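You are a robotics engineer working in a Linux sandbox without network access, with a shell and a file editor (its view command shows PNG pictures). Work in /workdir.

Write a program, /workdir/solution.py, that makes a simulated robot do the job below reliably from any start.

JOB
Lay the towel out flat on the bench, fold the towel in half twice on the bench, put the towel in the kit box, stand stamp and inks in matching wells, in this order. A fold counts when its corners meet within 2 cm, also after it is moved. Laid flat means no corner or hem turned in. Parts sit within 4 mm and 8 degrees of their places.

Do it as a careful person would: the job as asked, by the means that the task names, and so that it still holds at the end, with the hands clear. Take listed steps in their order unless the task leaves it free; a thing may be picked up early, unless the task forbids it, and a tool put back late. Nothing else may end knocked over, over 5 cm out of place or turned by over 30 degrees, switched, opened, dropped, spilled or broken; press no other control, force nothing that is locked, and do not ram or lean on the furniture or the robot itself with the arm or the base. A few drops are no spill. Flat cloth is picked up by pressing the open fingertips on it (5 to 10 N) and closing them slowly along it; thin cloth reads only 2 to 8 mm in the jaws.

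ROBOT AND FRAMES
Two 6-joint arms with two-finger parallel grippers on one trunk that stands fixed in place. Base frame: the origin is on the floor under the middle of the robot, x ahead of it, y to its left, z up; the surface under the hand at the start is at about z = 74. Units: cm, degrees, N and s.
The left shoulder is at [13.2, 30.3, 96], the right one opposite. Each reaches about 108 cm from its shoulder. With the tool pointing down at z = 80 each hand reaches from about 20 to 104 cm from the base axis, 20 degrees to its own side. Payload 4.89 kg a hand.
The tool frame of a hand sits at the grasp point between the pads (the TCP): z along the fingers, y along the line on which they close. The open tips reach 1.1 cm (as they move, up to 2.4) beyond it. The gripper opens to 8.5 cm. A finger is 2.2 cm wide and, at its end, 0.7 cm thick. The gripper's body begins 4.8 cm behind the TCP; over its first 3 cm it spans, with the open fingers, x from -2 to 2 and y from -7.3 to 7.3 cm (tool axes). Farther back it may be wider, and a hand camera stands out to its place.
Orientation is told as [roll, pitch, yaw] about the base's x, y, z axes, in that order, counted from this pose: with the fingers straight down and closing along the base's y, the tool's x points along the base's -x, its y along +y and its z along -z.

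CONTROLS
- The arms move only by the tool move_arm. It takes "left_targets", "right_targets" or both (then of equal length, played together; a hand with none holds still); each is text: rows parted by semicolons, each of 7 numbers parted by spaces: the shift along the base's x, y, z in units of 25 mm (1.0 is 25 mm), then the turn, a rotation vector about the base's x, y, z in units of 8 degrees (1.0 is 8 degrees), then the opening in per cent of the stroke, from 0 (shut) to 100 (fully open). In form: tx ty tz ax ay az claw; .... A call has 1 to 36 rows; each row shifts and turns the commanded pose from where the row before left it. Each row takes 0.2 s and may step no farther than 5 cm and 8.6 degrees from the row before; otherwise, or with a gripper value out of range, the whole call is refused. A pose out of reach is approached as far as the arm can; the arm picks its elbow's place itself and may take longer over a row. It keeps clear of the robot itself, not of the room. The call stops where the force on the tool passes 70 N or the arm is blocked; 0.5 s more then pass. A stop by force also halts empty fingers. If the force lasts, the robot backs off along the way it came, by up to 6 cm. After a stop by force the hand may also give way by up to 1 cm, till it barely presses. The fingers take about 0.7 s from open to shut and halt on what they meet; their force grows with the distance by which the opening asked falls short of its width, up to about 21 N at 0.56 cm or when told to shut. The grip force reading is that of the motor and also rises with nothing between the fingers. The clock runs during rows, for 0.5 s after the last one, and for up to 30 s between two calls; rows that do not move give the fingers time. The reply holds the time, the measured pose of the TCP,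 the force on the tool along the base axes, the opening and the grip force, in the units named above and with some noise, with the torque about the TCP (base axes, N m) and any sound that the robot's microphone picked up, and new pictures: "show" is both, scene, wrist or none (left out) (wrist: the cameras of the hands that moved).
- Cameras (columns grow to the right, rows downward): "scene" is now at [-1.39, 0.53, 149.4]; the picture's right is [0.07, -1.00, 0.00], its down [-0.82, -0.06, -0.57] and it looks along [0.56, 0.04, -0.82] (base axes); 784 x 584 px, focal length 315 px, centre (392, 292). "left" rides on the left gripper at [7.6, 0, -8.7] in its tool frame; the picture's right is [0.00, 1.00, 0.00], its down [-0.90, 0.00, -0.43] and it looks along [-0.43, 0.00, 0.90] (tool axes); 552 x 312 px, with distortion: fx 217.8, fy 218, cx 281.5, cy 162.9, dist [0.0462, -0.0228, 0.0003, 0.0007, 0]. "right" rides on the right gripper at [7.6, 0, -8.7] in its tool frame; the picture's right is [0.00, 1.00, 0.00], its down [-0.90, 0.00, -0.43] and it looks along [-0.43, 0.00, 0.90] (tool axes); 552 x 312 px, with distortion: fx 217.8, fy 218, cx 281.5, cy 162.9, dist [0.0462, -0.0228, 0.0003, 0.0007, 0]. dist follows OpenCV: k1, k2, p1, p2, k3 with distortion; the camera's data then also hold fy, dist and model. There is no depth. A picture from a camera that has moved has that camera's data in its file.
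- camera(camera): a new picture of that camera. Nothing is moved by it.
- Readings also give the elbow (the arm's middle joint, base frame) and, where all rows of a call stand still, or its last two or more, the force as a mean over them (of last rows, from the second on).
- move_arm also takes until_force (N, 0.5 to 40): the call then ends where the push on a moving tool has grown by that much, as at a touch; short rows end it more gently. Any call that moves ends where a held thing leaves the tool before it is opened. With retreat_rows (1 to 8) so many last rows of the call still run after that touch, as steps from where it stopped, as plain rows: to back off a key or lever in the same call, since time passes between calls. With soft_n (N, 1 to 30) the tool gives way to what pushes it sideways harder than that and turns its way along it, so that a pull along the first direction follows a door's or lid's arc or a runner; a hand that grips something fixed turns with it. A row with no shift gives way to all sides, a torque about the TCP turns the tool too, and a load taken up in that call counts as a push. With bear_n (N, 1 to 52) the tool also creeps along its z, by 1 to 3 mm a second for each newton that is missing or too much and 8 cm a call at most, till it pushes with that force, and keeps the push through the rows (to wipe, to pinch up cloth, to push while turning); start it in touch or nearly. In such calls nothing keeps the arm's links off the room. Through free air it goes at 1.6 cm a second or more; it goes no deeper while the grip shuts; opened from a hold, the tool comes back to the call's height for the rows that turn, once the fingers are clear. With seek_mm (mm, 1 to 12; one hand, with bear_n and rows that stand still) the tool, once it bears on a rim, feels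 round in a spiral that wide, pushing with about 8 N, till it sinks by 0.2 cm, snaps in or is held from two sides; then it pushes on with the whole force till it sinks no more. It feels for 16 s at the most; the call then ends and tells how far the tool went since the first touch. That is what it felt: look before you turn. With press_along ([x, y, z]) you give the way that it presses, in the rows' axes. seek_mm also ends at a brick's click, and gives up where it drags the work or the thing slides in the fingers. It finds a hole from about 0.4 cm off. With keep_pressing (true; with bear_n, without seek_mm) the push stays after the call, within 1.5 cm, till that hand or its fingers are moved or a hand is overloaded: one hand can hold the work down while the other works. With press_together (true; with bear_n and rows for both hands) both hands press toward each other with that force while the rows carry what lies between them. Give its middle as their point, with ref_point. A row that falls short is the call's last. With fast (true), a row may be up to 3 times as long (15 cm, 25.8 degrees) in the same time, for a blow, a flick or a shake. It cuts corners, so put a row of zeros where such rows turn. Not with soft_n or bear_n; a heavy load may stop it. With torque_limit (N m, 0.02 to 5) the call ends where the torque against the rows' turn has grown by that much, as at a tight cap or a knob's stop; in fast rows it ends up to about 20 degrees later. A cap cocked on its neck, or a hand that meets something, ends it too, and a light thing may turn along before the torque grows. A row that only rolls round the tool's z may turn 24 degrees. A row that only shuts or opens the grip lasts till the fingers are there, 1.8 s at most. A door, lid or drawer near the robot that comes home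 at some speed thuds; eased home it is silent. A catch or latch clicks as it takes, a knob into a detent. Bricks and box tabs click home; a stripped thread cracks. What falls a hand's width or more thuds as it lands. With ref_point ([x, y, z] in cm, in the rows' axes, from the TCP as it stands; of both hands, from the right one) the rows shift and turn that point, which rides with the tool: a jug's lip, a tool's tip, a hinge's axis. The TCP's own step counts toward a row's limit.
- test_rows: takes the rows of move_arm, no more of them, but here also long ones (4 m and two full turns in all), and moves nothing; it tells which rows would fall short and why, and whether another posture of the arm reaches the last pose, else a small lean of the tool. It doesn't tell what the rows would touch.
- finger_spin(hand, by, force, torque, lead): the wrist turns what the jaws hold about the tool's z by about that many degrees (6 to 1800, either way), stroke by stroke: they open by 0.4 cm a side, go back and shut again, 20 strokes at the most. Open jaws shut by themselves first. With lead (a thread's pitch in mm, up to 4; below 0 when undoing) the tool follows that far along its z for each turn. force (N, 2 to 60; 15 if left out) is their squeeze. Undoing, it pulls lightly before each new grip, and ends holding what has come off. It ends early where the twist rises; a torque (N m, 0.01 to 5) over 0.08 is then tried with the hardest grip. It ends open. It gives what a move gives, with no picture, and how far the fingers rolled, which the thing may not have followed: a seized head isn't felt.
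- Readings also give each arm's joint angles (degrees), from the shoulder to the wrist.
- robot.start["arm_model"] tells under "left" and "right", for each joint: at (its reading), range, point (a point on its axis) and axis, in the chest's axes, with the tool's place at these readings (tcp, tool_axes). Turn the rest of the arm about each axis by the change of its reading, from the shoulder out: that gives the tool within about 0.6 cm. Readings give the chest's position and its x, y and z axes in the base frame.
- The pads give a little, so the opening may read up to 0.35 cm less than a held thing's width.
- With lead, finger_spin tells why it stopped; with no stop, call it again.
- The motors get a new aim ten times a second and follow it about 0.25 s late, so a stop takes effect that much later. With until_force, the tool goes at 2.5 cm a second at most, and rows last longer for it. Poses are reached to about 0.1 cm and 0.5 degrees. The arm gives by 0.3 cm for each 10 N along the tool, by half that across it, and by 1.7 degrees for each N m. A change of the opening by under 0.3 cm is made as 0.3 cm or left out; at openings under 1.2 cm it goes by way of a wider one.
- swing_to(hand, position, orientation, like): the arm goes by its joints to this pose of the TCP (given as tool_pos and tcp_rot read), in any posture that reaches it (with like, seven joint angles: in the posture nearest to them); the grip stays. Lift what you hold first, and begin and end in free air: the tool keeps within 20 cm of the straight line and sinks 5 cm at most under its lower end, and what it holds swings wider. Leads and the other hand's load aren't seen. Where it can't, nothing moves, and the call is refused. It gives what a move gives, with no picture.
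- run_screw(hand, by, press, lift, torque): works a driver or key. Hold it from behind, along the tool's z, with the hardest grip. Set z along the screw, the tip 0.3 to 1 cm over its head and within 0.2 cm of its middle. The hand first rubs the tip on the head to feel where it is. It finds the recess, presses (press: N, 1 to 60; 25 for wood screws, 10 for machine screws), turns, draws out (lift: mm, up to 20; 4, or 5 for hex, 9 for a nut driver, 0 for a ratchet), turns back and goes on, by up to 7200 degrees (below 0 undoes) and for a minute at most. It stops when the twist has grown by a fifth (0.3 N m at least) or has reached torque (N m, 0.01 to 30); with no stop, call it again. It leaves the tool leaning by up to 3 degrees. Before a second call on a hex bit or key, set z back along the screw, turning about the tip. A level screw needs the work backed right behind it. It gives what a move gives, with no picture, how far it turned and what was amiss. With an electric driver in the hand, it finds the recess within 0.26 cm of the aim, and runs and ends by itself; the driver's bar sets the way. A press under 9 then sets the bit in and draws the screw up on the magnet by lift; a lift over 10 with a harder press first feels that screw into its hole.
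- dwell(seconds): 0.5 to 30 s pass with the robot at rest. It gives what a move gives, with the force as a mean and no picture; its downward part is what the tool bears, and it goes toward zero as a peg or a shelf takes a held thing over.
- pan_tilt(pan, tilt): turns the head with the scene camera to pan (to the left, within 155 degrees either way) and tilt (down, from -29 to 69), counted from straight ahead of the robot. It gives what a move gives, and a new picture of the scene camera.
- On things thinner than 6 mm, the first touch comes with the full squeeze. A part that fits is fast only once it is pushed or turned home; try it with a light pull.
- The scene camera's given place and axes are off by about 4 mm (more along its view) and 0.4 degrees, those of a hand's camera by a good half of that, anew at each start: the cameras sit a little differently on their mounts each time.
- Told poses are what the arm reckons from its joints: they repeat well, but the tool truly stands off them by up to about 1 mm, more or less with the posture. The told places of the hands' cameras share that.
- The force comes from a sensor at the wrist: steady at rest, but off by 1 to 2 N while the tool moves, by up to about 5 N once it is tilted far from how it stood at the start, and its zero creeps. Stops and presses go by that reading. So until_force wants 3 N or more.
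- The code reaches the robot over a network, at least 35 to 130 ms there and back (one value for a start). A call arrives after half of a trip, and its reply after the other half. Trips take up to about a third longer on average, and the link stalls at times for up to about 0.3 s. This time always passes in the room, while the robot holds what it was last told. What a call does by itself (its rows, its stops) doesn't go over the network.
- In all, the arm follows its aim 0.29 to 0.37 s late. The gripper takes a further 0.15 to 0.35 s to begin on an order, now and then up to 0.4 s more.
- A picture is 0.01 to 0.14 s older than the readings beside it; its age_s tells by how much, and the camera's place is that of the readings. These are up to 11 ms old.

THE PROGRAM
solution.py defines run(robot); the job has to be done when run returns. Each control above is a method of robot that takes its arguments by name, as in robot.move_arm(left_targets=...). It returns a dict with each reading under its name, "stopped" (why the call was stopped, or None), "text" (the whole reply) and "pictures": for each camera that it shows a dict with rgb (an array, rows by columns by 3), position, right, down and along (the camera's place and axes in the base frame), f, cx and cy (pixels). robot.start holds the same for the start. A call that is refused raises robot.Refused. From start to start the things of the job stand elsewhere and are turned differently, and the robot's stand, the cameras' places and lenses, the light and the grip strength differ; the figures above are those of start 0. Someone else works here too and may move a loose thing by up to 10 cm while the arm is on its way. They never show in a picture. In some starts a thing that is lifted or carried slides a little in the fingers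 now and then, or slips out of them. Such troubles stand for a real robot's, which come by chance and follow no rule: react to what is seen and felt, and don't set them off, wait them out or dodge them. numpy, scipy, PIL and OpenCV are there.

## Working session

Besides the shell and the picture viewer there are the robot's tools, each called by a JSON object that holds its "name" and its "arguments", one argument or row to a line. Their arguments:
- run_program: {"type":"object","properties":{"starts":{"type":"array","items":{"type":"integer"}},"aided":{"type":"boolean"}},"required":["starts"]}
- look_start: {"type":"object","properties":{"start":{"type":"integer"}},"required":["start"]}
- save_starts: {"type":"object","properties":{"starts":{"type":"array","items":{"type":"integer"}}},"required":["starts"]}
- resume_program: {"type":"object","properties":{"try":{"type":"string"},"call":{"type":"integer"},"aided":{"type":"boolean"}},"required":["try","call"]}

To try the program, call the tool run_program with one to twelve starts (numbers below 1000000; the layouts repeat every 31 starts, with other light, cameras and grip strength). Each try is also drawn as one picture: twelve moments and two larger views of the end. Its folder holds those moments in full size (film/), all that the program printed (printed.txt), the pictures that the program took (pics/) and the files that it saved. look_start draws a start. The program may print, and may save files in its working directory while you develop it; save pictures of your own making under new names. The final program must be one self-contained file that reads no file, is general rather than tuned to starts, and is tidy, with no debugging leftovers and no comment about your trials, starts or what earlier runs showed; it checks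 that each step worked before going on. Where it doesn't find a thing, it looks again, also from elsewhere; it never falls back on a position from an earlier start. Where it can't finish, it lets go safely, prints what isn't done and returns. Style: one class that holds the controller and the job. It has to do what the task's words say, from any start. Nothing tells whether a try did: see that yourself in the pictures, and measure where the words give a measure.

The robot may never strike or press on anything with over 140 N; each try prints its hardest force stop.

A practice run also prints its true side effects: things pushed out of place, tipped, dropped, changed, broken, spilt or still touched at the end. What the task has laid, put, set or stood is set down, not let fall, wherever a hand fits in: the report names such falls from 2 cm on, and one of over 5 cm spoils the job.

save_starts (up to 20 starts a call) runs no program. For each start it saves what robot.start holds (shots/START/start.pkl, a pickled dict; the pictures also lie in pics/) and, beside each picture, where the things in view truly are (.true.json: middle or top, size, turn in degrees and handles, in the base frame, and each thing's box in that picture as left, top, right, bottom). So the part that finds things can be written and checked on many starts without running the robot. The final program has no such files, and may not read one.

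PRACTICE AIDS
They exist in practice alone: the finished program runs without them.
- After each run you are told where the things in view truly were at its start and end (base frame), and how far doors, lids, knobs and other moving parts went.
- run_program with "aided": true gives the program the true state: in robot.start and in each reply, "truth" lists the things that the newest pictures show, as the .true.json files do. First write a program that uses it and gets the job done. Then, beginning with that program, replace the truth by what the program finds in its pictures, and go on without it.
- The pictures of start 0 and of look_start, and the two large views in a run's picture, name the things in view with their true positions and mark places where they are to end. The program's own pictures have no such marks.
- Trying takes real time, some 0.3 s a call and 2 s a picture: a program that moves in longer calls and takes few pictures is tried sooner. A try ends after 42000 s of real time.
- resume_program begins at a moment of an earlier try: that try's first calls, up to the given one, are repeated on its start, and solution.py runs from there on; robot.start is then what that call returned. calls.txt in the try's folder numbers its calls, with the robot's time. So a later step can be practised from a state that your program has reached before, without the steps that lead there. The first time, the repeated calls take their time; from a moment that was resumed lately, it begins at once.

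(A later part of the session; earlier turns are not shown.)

View /workdir/tmp/a.png

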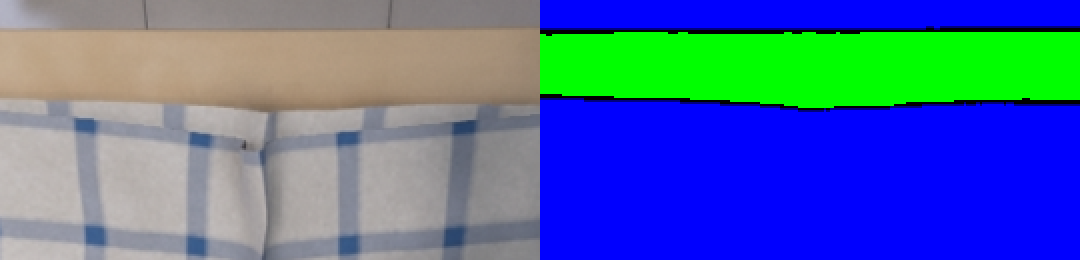

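```bash
cd /workdir; ls; wc -l src/*; cat src/00_head.py
```

```text
__pycache__
dev
pics
runs
shots
solution.py
src
src_bak_104
src_bak_125
src_bak_133
src_bak_139
src_bak_140
src_bak_142
start0
tmp
   151 src/00_head.py
   301 src/10_arm.py
   165 src/20_see.py
   223 src/30_survey.py
   193 src/40_towel_see.py
   448 src/50_towel_hold.py
   129 src/55_smooth.py
   372 src/60_fold.py
   193 src/70_parts.py
  2175 total
"""Lay a towel flat, fold it twice, put it in the kit box, then seat the stamp and the inks.

Units are cm, degrees and N, in the base frame.  A hand's pose is six numbers: the point where
its shut fingertips meet, its yaw, and its lean (a level vector toward which the fingers point,
as long as the angle by which they leave the vertical).
"""
from itertools import combinations, permutations, product
from types import SimpleNamespace

import cv2
import numpy as np
from scipy import ndimage
from scipy.spatial.transform import Rotation

HANDS = ("left", "right")
SIDE = {"left": 1.0, "right": -1.0}
OTHER = {"left": "right", "right": "left"}
NEAR, FAR = -1, 1               # the towel's two long sides, and the ways toward them

BENCH_Z = 74.0
STROKE = 8.5                    # widest opening of the jaws
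TIP = 2.4                       # from the TCP to the shut fingertips
CAMERA_MOUNT = (-7.6, 0.0, 8.7 + TIP)   # a hand's camera, from its fingertips
FINGERTIP_HALVES = (0.9, 0.5)   # of the end face of the shut fingers
WRIST_RANGE = 168.0
MAX_LEAN = 42.0                 # at the bench; with more, the forearm comes down on things
TRUNK_FRONT = 26.0              # a wrist stays ahead of this
NEAREST_HOLD = 32.0             # a crease is carried no nearer to an arm's base
ARM_GAP = 2.5                   # least room between the two arms
ROOM = (15.0, 135.0, -105.0, 115.0)     # x and y bounds of the bench map
WOOD = np.array([1.17, 1.0, 0.815])     # the bench's colour in a balanced picture
WOOD_WARMTH = 0.35

TOWEL_LONG, TOWEL_SHORT = 47.3, 34.4
TOWEL_AREA = TOWEL_LONG * TOWEL_SHORT
TOWEL_DIAGONAL = float(np.hypot(TOWEL_LONG, TOWEL_SHORT))
PAD_LONG, PAD_SHORT = TOWEL_LONG / 2, TOWEL_SHORT / 2      # the towel, folded twice
FIRM = 0.135                    # jaws narrower than this hold cloth by its very edge
DOUBLED = 0.225                 # jaws wider than this hold more than one layer
OUTLINE_STEP = 0.2
PATCH = np.array(list(product(np.linspace(-0.5, 0.5, 9), repeat=2)))    # points all over a unit square
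BITES = (2.6, 3.0, 3.8, 4.8)    # how much of a corner a pinch takes in, try after try
TRAIL_WIDTHS = (7, 10, 13, 14, 14, 12, 10, 8, 6)    # room beside a trailed towel, tail to head
FLING = ((-24, 0), (-16, 0), (-8, 0), (0, 0), (0, -2), (-7, -9), (-14, -17), (-17, -20))    # ahead, up
HOVER = 0.12                    # of a smoothing finger above the cloth
GRIP_INSET = 2.2                # of a pinch from the end of a crease
HEM_INSETS = {2: 0.7, 4: 0.0}   # of a pinch on the inner layer's hem, by the towel's layers
BARING = 2.0                    # how far the outer layer is drawn off that hem
RIDGE_OPENING, WIDE_OPENING, RIDGE_FORCE = 4.6, 8.2, 10
CREASE_BITES = {1: 2.3, 2: 2.1, 4: 2.8}     # how much of a crease is in the jaws, by the towel's layers
PAD_THICKNESS = 0.3
ROUGH_TOLERANCE, STRIP_TOLERANCE, PAD_TOLERANCE = 3.0, 2.0, 2.0
DABS = np.arange(-6.6, 6.7, 2.2)            # along each half of the first fold
DAB_INSET = 1.3                 # of a dab from the edge of a fold
TAUTNESS = 0.014                # by this share a carried crease is stretched
BAY_REACH = 13.1                # from the middle of the bay to where the last crease comes to lie
BRINK_ROOM = 28.0               # cloth can hang before a bench that is this far from the robot
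# How a lifted crease comes down.  Each stage gives the way still to go and the height, both as
# a share of the hanging length and some cm, and then the tilt of the hands.
OVER_BRINK = ((1, 7, 1, 2, 0), (1, 6, 0.45, 0, 0), (0.6, 3, 0.37, 0, 20), (0.25, 3, 0, 2.5, 30), (0, 0, 0, 1.3, 30))
OVER_WALL = ((1, 7, 1, 1.5, 0), (1, 0, 1, -0.5, 0), (0.2, 0, 0.36, 0, 0), (0, -0.8, 0, 1.3, 0), (0, 0, 0, 1.3, 30))
WITH_SWING = ((1, 15, 1, 2, 0), (1, -3, 1, -6, 15), (0, 0, 0, 1.2, 30))
SWING = ((0.39, 0), (0, 0), (0.5, 0.125), (1, 1))      # shares ahead and down

WELL_PITCH, STAMP_PITCH = 5.4, 5.8
WELL_Z = BENCH_Z + 2.3          # top of the insert that holds the wells
RING_RADIUS = 2.47
CAP_RADIUS = 1.8
POT_HEIGHT = 4.9
STAMP_SIDE, BLOCK_HEIGHT, STAMP_HEIGHT = 3.8, 2.7, 6.3
KNOB_RADIUS = 1.28
TRAY_Z = BENCH_Z + 0.5          # floor of the tray, and of the box
BOX_HALF, BOX_DEPTH = 14.5, 3.1
BAY_HALVES = np.array([13.8, 10.5])     # of the box's compartment for the towel
INKS = ("red", "yellow", "green", "blue")
PART_HEIGHT = {"stamp": STAMP_HEIGHT, **dict.fromkeys(INKS, POT_HEIGHT)}
GRIP_HEIGHT = {"stamp": BLOCK_HEIGHT, **dict.fromkeys(INKS, 2.4)}    # fingertips above a part's foot


class KitJob:
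    """Controls the two arms and carries out the job."""

    def __init__(self, robot):
        self.robot = robot
        self.state = dict(robot.start)
        self.opening = {hand: self.state[hand + "_grip_width"] for hand in HANDS}
        self.arms = {hand: self.measure_arm(robot.start["arm_model"][hand]) for hand in HANDS}
        self.mount_error = {"left": np.zeros(3), "right": np.zeros(3), "scene": np.zeros(3)}
        self.wood_seen = {camera: [] for camera in self.mount_error}
        self.bench = None
        self.box = None
        self.box_home = None
        self.parts = {}
        self.done = []
        self.site = None
        self.towel_near = None
        self.misses = []
        self.laid = []

    # ------------------------------------------------------------------ small geometry

    @staticmethod
    def changed(record, **fields):
        return SimpleNamespace(**{**vars(record), **fields})

    @staticmethod
    def unit(vector):
        vector = np.asarray(vector, float)
        return vector / np.maximum(np.linalg.norm(vector, axis=-1, keepdims=True), 1e-9)

    @staticmethod
    def heading(vector):
        return float(np.degrees(np.arctan2(vector[1], vector[0])))

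    @staticmethod
    def toward(degrees):
        return np.array([np.cos(np.radians(degrees)), np.sin(np.radians(degrees))])

    @staticmethod
    def leftward(vector):
        return np.array([-vector[1], vector[0]])

    @staticmethod
    def wrap(degrees, period=360.0):
        return (degrees + period / 2) % period - period / 2

    @staticmethod
    def gap(a, b):
        return float(np.linalg.norm(np.asarray(a)[:2] - np.asarray(b)[:2]))

    @staticmethod
    def at(point, z, yaw, lean=(0.0, 0.0)):
        return np.array([point[0], point[1], z, yaw, lean[0], lean[1]], float)

    @staticmethod
    def shifted(pose, by=(0.0, 0.0), z=None):
        pose = np.array(pose, float)
        pose[:2] += by
        if z is not None:
            pose[2] = z
        return pose

    @staticmethod
    def raised(pose, by):
        return pose + [0, 0, by, 0, 0, 0]

    def arc(self, first, last, profile):
        """Poses between two others, each given by its share of the way and its height."""
        return [self.shifted(first + share * (last - first), z=BENCH_Z + height)
                for share, height in profile]
```

```bash
cd /workdir; cat src/60_fold.py
```

```text
    # ------------------------------------------------------------------ folding and boxing
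    # Both hands pinch up the ends of a crease and lift it, so that the two halves hang side by
    # side.  Drawn along as they come down, the hems trail out evenly and lie on each other.

    def checked(self, shape, long, tolerance):
        """The outline of the folded towel, which has to be a clean rectangle of this length."""
        if min(max(self.misfit(shape, *size)) for size in permutations((long, PAD_SHORT))) > tolerance:
            raise RuntimeError("the towel's corners don't meet")
        return shape

    def crease_of(self, shape, heading, layers):
        """The line to lift an outline by, across the side that runs most nearly along a heading."""
        corners = self.box_round(shape).corners
        sides = np.roll(corners, -1, axis=0) - corners
        sides = (sides - np.roll(sides, 2, axis=0)) / 2
        heading += self.wrap(self.heading(max(sides, key=np.linalg.norm)) - heading, 90)
        length, width = ((sides @ self.toward(heading + turn)).max() for turn in (0, 90))
        return self.crease_at(corners.mean(axis=0), heading, length, width, layers)

    def crease_at(self, centre, heading, length, width, layers):
        """The line to lift a towel by: its middle line, or its last crease once it has four layers.

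        Of the depth that the towel will have behind that line, a drop hangs from the fingertips.
        """
        ahead, depth = (length / 2 - CREASE_BITES[4], length) if layers == 4 else (0.0, length / 2)
        return SimpleNamespace(middle=centre + ahead * self.toward(heading), heading=heading,
                               layers=layers, sense=int(layers == 4), width=width, depth=depth, sidestep=0.0, hem=1,
                               span=width - 2 * GRIP_INSET, drop=depth - CREASE_BITES[layers])

    def crease_after(self, plan):
        """The next line to lift the towel by, once it is halved as planned."""
        crease, turn = plan.crease, 90 * (plan.crease.layers == 1)
        return self.crease_at(self.middle_on(crease, plan.berth), plan.berth.heading + turn,
                              crease.width, crease.depth, 2 * crease.layers)

    def middle_on(self, crease, berth):
        return berth.end + (crease.depth / 2 - crease.drop) * self.toward(berth.heading)

    def fold_lengthwise(self, shape):
        """Fold the flat towel into a long strip.  Gives the crease for the second fold."""
        missing = self.box_round(shape).missing
        plan = self.lift_and_lay(self.crease_of(shape, self.site.angle, 1), self.pinch_ridge)
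        self.find_box()
        self.mark_obstacles()
        shape = self.checked(self.find_towel(), TOWEL_LONG, ROUGH_TOLERANCE)
        crease = self.crease_of(shape, self.crease_after(plan).heading, 2)
        self.press_strip(crease)
        shape = self.checked(self.scan_strip(shape, crease), TOWEL_LONG, STRIP_TOLERANCE)
        # The fuller of the two upper corners is the one to go underneath: it is less apt to turn in.
        crease = self.out_to_hem(self.crease_of(shape, crease.heading, 2), shape)
        return self.changed(crease, sense=np.sign(missing @ [1, -1, 1, -1]))

    def out_to_hem(self, crease, shape):
        """The crease, made longer so that it ends on the hem."""
        out = crease.hem * self.toward(crease.heading + 90)
        more = self.rim(shape, crease.middle + crease.span / 2 * out, out) - HEM_INSETS[crease.layers]
        return self.changed(crease, middle=crease.middle + more / 2 * out, span=crease.span + more,
                            sidestep=crease.sidestep + crease.hem * more / 2)

    def rim(self, shape, point, out):
        """How far out an outline passes a point."""
        along, across = ((shape.outline[~shape.cut] - point) @ np.column_stack([self.leftward(out), out])).T
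        across = across[(abs(along) < 2.5) & (abs(across) < 6)]
        if not len(across):
            raise RuntimeError("the towel is not where it was")
        return float(np.median(across))

    def scan_strip(self, shape, crease):
        """The strip's outline, seen anew from straight above both of its ends."""
        way = self.toward(crease.heading % 180)
        self.travel({hand: self.overhead(hand, crease.middle + SIDE[hand] * PAD_LONG * way,
                                         self.heading(-SIDE[hand] * way)) for hand in HANDS}, opening=STROKE)
        return self.silhouette([*map(self.picture, HANDS), *shape.pictures], shape.centre, 35, 0.1) or shape

    def press_strip(self, crease):
        """Dab along the strip's folded side, so that it stays sharp."""
        way = self.toward(crease.heading % 180)
        middle = crease.middle + (crease.width / 2 - DAB_INSET) * self.toward(crease.heading - 90)
        for along in DABS:
            self.dab({hand: middle + (along + SIDE[hand] * 11.6) * way for hand in HANDS}, way, 0.08)
        self.lift(HANDS, 5)

    def dab(self, spots, way, height):
        """Press the cloth down to a height with the open fingertips, round a spot for each hand."""
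        stands = self.cheapest({hand: list(self.dabbing_stands(hand, spot, way, height))
                                for hand, spot in spots.items()}, WIDE_OPENING)
        if stands is None:
            return
        if any(abs(stand.pose - self.pose(hand)).max() > 7.5 for hand, stand in stands.items()):
            self.travel({hand: self.raised(stand.pose, 2.6) for hand, stand in stands.items()}, opening=WIDE_OPENING)
        self.play({hand: [self.shifted(self.pose(hand), z=stand.pose[2] + 2.6),
                          *(self.raised(stand.pose, by) for by in (2.6, 0.6, 0, 0))]
                   for hand, stand in stands.items()}, [1, 2, 1, 1, 2])

    def dabbing_stands(self, hand, point, way, height):
        """The poses in which both open fingertips bear on the cloth round a point."""
        for pose in self.stances(hand, point, way, 0.0, WIDE_OPENING):
            sloping, _, upright = abs(self.turn_of(pose).as_matrix()[2])
            pose[2] += FINGERTIP_HALVES[0] * sloping - self.shortening(WIDE_OPENING) * upright + height
            yield SimpleNamespace(pose=pose, cost=np.hypot(*pose[4:6]) + abs(pose - self.pose(hand))[3:].sum() / 2)

    def fold_across(self, crease):
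        """Fold the strip in half.  Gives the crease to carry it by."""
        plan = self.lift_and_lay(crease, self.pinch_ridge)
        shape = self.checked(self.find_towel(36), PAD_LONG, PAD_TOLERANCE)
        # The loose corners splay out as they hang, so their side gets more room in the box.
        crease = self.crease_of(shape, plan.berth.heading, 4)
        return self.out_to_hem(self.changed(crease, hem=plan.sense, sidestep=-0.4 * plan.sense), shape)

    def box_towel(self, crease):
        """Lift the folded towel by its last crease into the bay, and see that it lies inside."""
        self.find_box()
        self.lift_and_lay(crease, self.pinch_crease)
        self.find_box()
        shape = self.checked(self.find_towel(36), PAD_LONG, PAD_TOLERANCE)
        if self.depth_in_bay(shape.outline).min() < -1.0:
            raise RuntimeError("the towel hangs over the wall of the box")

    def lift_and_lay(self, crease, grasp):
        """Take the towel by a crease and lay it on the handiest berth.  Gives the plan followed."""
        plan = self.plan_lift(crease)
        self.pick_up(plan, grasp)
        self.fly(plan)
        self.release_ridge(1.8 if crease.layers == 1 else 5.0)
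        return plan

    def berths_for(self, crease):
        """Places to lay a crease, the handiest first."""
        if crease.layers == 4:
            return self.berths_in_bay()
        berths = [*self.berths_at_brink(crease), *self.berths_by_box(crease), *self.berths_on_bench(crease)]
        return sorted(berths, key=lambda berth: berth.trouble)[:15]

    def berths_in_bay(self):
        """The ways into the bay: over a wall, or else straight down."""
        return [SimpleNamespace(end=self.box.bay + (BAY_REACH - CREASE_BITES[4]) * way, heading=self.heading(way),
                                floor=TRAY_Z, profile=OVER_WALL[skip:], trouble=6.0 * skip + self.drift(way))
                for skip in (0, 1) for way in (-self.box.along, self.box.along)]

    def drift(self, way):
        """What speaks against drawing cloth over the box's wall this way: the box follows a little."""
        return max((self.box.centre - self.box_home) @ way, 0) ** 2

    def berths_at_brink(self, crease):
        """Berths onto which the towel is drawn over the near edge of the bench."""
        out, brink = self.bench.edges[2]
        if -brink < BRINK_ROOM:
            return []
        ends = (brink - crease.drop - 3.0) * out + np.outer(np.arange(-60, 60), self.leftward(out))
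        return self.rated(crease, ends, self.heading(-out), OVER_BRINK, crease.drop - 1)

    def berths_by_box(self, crease):
        """Berths onto which the strip is drawn out of the bay, over a wall."""
        for way, half in zip((self.box.along, self.box.across), BAY_HALVES * (crease.layers == 2)):
            if half:
                ends = self.box.bay + np.outer([half + crease.drop + 4.0], way)
                yield from self.rated(crease, ends, self.heading(way), OVER_WALL, crease.drop - 2, 1 + self.drift(way))

    def berths_on_bench(self, crease):
        """Berths with no edge before them, where the lowest layer is apt to end a little short."""
        ends = self.bench.grid.points[::3, ::3, :2].reshape(-1, 2)
        ends = ends[(np.linalg.norm(ends - crease.middle, axis=1) < 45) & (self.elbow_room(ends) > 0)]
        for turn in range(-180, 180, 15):
            trouble = 3.0 * crease.layers + (self.wrap(turn, 180) / (90 * crease.layers)) ** 2
            yield from self.rated(crease, ends, crease.heading + turn, WITH_SWING, crease.drop + 12, trouble)

    def rated(self, crease, ends, heading, profile, run, trouble=0.0):
        """The berths at the best of these ends, by their room over a run and their reach."""
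        way, along = self.toward(heading), self.toward(heading + 90)
        bite, (right, side_wall) = crease.depth - crease.drop, self.bench.edges[3]
        patch = (PATCH * [run + bite, crease.width] + [(bite - run) / 2, 0]) @ [way, along]
        again = self.middle_on(crease, SimpleNamespace(end=ends, heading=heading))
        margins = [self.elbow_room(ends[:, None] + patch).min(axis=1) - 2.5]
        for hand, arm in self.arms.items():
            own = ends + SIDE[hand] * along[1] * crease.span / 2 * along - arm.base[:2]
            spans = np.linalg.norm([own, own - (crease.drop + profile[0][1]) * way], axis=2)
            margins += [*0.6 * (100 - spans), *0.6 * (spans - NEAREST_HOLD),
                        0.5 * (92 - np.linalg.norm(again - arm.base[:2], axis=1)),
                        side_wall - (own + arm.base[:2]) @ right - 20]
        trouble += (np.exp(-0.6 * np.array(margins)).sum(axis=0)
                    + np.linalg.norm(ends - run * way - crease.middle, axis=1) / 300)
        for _ in range(3 if crease.layers == 1 else 1):
            best = trouble.argmin()
            if margins[0][best] > -2:
                yield SimpleNamespace(end=ends[best], heading=heading, floor=BENCH_Z, profile=profile,
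                                      trouble=trouble[best])
            trouble[np.linalg.norm(ends - ends[best], axis=1) < 4] = np.inf

    @staticmethod
    def strain(hold):
        return sum(grip.cost for grip in hold.values())

    def holds_on(self, crease):
        """The ways for both hands to stand on the ends of a crease, the most upright first."""
        line, holds = np.array([*crease.middle, BENCH_Z + 1.0, crease.heading, 0.0]), []
        for side in (1, -1):
            ways = [[list(self.posed(hand, self.first_leanings(crease, side * SIDE[hand], turn), line))
                     for turn in (-90, 90)] for hand in HANDS]
            holds += [self.cheapest(dict(zip(HANDS, options)), RIDGE_OPENING) for options in product(*ways)]
        return sorted(filter(None, holds), key=self.strain)

    @staticmethod
    def first_leanings(crease, end, turn):
        """The ways to pinch one end of a crease, with the fingers leaning along it."""
        slack = 14 if crease.layers > 1 and end == crease.hem else 20
        return [SimpleNamespace(offset=end * crease.span / 2, turn=turn, lean=lean, pinched=lean, tilt=0,
                                cost=(lean / slack) ** 2, pose=None) for lean in range(-35, 36, 7)]

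    def next_leanings(self, grip, wish):
        """The ways to go on from a grip: leaning nearly as it pinched, and tilted nearly as wished."""
        for bend, tilt in product((0, -9, 9, -18, 18), grip.tilt + np.arange(-30, 31, 10)):
            cost = (bend / 12) ** 2 + ((tilt - wish) / (45 - abs(wish) / 2)) ** 2 + ((tilt - grip.tilt) / 70) ** 2
            yield self.changed(grip, lean=grip.pinched + bend, tilt=tilt, cost=cost)

    def posed(self, hand, grips, line):
        """Those of these grips on a line (x, y, z, heading) that the arm can take, with their poses."""
        way = self.toward(line[3])
        along = self.leftward(way)
        for grip in grips:
            upright = self.at(line[:2] + grip.offset * along, line[2], line[3] + grip.turn, grip.lean * along)
            tilting = self.turn_of(self.at(line, 0.0, 0.0, -grip.tilt * way))
            pose = self.unwound(hand, self.pose_of(upright[:3], tilting * self.turn_of(upright)))
            if self.manageable(hand, pose, grip.pose):
                yield self.changed(grip, pose=pose)

    def flight(self, crease, berth, turn):
        """The lines by which a crease rises, turns by this much on its way, and lands on a berth."""
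        way, heading = self.toward(berth.heading), crease.heading + turn
        sense = np.sign(way @ self.toward(heading))
        end = berth.end + crease.sidestep * self.toward(heading + 90)
        landing = [[*end - (back * crease.drop + more_back) * way,
                    berth.floor + up * crease.drop + more_up, heading, sense * tilt]
                   for back, more_back, up, more_up, tilt in berth.profile]
        count = int(max(abs(turn) / 22, self.gap(crease.middle, landing[0]) / 14)) + 1
        lines = np.linspace([*crease.middle, 0.0, crease.heading, 0.0], landing[0], 4 * count + 1)
        under = lines[:, :2] + np.multiply.outer(np.linspace(-0.5, 0.5, 7) * crease.span, self.toward(lines[:, 3] + 90).T)
        lines[:, 2] = ndimage.maximum_filter1d(self.ground(under, 3.5).max(axis=0), 7) + crease.drop + 2
        return np.vstack([lines[::4], landing])

    def plan_lift(self, crease):
        plan = self.easiest_lift(crease, 60.0, crease.layers < 4)
        if plan is None:
            raise RuntimeError("the two hands can't carry the towel from where it lies")
        return plan

    def easiest_lift(self, crease, budget, look_ahead):
        """The way to lift and lay a crease that is easiest, counting the lift to follow; or None."""
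        best, firsts = None, self.holds_on(crease)
        for berth in self.berths_for(crease):
            for plan in self.flights(crease, berth, firsts, budget):
                if look_ahead and plan.cost < budget:
                    sequel = self.easiest_lift(self.crease_after(plan), min(budget - plan.cost, 25.0), False)
                    plan.cost += sequel.cost + self.narrowness(sequel.crease) if sequel else 25.0
                if plan.cost < budget:
                    best, budget = plan, 0.9 * plan.cost - 0.3
        return best

    def narrowness(self, crease):
        """What speaks against a crease's place: a little off it, the hands might find no hold."""
        return sum(3.0 for way in self.toward(np.arange(0, 360, 90)).T
                   if not self.holds_on(self.changed(crease, middle=crease.middle + 2.5 * way)))

    def flights(self, crease, berth, firsts, budget):
        """The series of holds that take a crease to a berth.

        Their sense is 1 if the half that lies ahead of the crease comes to lie underneath, else -1.
        """
        turns = {sense: self.wrap(berth.heading - crease.heading + 90 * (1 - sense)) for sense in (1, -1)}
        for (sense, turn), first in product(turns.items(), firsts):
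            holds, lines = [first], self.flight(crease, berth, turn)
            cost = berth.trouble + 2 * self.strain(first) + (turn / 120) ** 2 + 4.0 * (sense == -crease.sense)
            cost += 2.0 * (lines[:, 2].max() > TRAY_Z + STAMP_HEIGHT + crease.drop)
            while cost < budget and len(holds) <= len(lines) and abs(turn) < 150:
                line = lines[len(holds) - 1]
                holds.append(self.cheapest({hand: list(self.posed(hand, self.next_leanings(grip, line[4]), line))
                                            for hand, grip in holds[-1].items()}, 1.0))
                cost += self.strain(holds[-1]) / 3 if holds[-1] else np.inf
            if cost < budget and len(holds) > len(lines):
                yield SimpleNamespace(cost=cost, holds=holds, crease=crease, berth=berth, sense=sense)

    def pick_up(self, plan, grasp):
        """Bring the hands over a crease and grasp it."""
        crease, grips = plan.crease, plan.holds[0]
        stands = {hand: grip.pose for hand, grip in grips.items()}
        if crease.layers > 1:
            hand = max(grips, key=lambda hand: grips[hand].offset * crease.hem)
            stands[hand] = self.stand_on_inner(hand, stands[hand], crease)
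        self.travel({hand: self.aside(hand, stand) for hand, stand in stands.items()}, opening=RIDGE_OPENING)
        self.go({hand: [self.shifted(stand, z=BENCH_Z + 7)] for hand, stand in stands.items()})
        grasp(stands, crease)

    def stand_on_inner(self, hand, pose, crease):
        """The pose in which to pinch the inner layer alone: squeezed with the outer, it slips."""
        out = crease.hem * self.toward(crease.heading + 90)
        if crease.layers == 2:
            self.bare_hem(hand, self.shifted(pose, -6 * out), out)
        self.travel({hand: self.overhead(hand, pose[:2], pose[3])}, over=BENCH_Z + 6, opening=STROKE)
        shape = self.silhouette([self.picture(hand)], pose, 13, 0.07)
        inset = HEM_INSETS[crease.layers] + np.interp(pose[4:6] @ out, (-21, 0, 21), (0.4, 0, -0.7))
        return self.shifted(pose, (self.rim(shape, pose[:2], out) - inset) * out)

    def bare_hem(self, hand, pose, out):
        """Nip up the top layer and draw it back from the hem below it."""
        for opening in (2.6, 3.2, 3.8):
            self.touch_down({hand: pose}, {hand: opening})
            self.stroke({hand: np.zeros(2)}, 0.0, 8, (3, 5, 3))
            self.move({hand: self.arc(pose, self.shifted(pose, -BARING * out), ((0, 2.6), (0, 2.7), (1, 2.2), (1, 0.7)))},
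                      step=1.0)
            held = self.width(hand) > FIRM
            self.set_jaws([hand], 2.0)
            self.lift([hand], 5, step=1.5)
            if held:
                return
        raise RuntimeError("the towel's top layer could not be drawn back")

    def fly(self, plan):
        """Lift the crease that the hands have pinched, and lay it on its berth."""
        height = max(BENCH_Z + 6, *(self.pose(hand)[2] + 1 for hand in HANDS))
        self.go({hand: [self.at(self.pose(hand), height, grip.pose[3], grip.pose[4:6])]
                 for hand, grip in plan.holds[0].items()}, step=1.0)
        if min(map(self.width, HANDS)) < FIRM:
            raise RuntimeError("a hand has not got hold of the towel")
        paths = {hand: np.array([hold[hand].pose for hold in plan.holds]) for hand in HANDS}
        share = TAUTNESS + self.gap(*map(self.pose, HANDS)) / plan.crease.span - 1
        stretch = share / 2 * (paths["left"] - paths["right"]) * [1, 1, 0, 0, 0, 0]
        paths = {hand: path + SIDE[hand] * stretch for hand, path in paths.items()}
        count = len(plan.berth.profile)
        self.carry({hand: path[1:-count] for hand, path in paths.items()}, step=2.0, ease=6)
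        self.towel_near = self.middle_on(plan.crease, plan.berth)
        land = self.swing_down if plan.berth.profile is WITH_SWING else self.draw_down
        land({hand: path[-count:] for hand, path in paths.items()})

    def swing_down(self, paths):
        """Swing the hems back as they come down: landing upright, the lowest would turn under."""
        swings = {hand: [high + (low - high) * [ahead, ahead, down, ahead, ahead, ahead] for ahead, down in SWING]
                  for hand, (high, low, *_) in paths.items()}
        self.carry({hand: [paths[hand][0], swing[0]] for hand, swing in swings.items()}, step=1.6, ease=5)
        self.play({hand: self.pose(hand) + swing[1:] - swing[0] for hand, swing in swings.items()},
                  [1] * (len(SWING) - 1), fast=True)
        self.draw_down({hand: path[2:] for hand, path in paths.items()})

    def draw_down(self, paths):
        self.carry(paths, step=1.6, ease=3)

    def aside(self, hand, pose):
        """A pose above this one, and well away from the other hand."""
        return self.at(pose[:2] + 12 * self.unit(self.parked(hand)[:2] - self.parked(OTHER[hand])[:2]),
                       BENCH_Z + 13, pose[3], pose[4:6] / 2)

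    def pinch_ridge(self, poses, crease):
        """Press the open fingertips on the cloth and push it up between them."""
        self.go({hand: [self.shifted(pose, z=BENCH_Z + 2.5)] for hand, pose in poses.items()},
                opening=2 * CREASE_BITES[crease.layers])
        self.settle(poses)
        self.stroke(dict.fromkeys(poses, np.zeros(2)), 0.0, RIDGE_FORCE, (4, 9, 3))

    def pinch_crease(self, poses, crease):
        """Pin all four layers down with one finger, and sweep the crease up to it with the other."""
        way, opening = self.toward(crease.heading), CREASE_BITES[4] + 1.0
        roll = self.roll_over(PAD_THICKNESS, opening)
        poses = {hand: pose + [*opening / 2 * way, 0, 0, *-roll * way] for hand, pose in poses.items()}
        self.go({hand: [self.shifted(pose, z=BENCH_Z + 3)] for hand, pose in poses.items()}, opening=opening)
        self.settle(poses)
        self.stroke(dict.fromkeys(poses, way), 0.0, RIDGE_FORCE, (4, 9, 3), PAD_THICKNESS)

    def release_ridge(self, opening):
        """Open both hands, draw them back along the fingers, and part them."""
        self.set_jaws(HANDS, 1.8)
        poses = {hand: self.pose(hand) for hand in HANDS}
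        self.move({hand: [pose - [*7.0 * self.fingers_of(pose), 0, 0, 0], self.aside(hand, pose)]
                   for hand, pose in poses.items()}, step=2.0, opening=opening)
```

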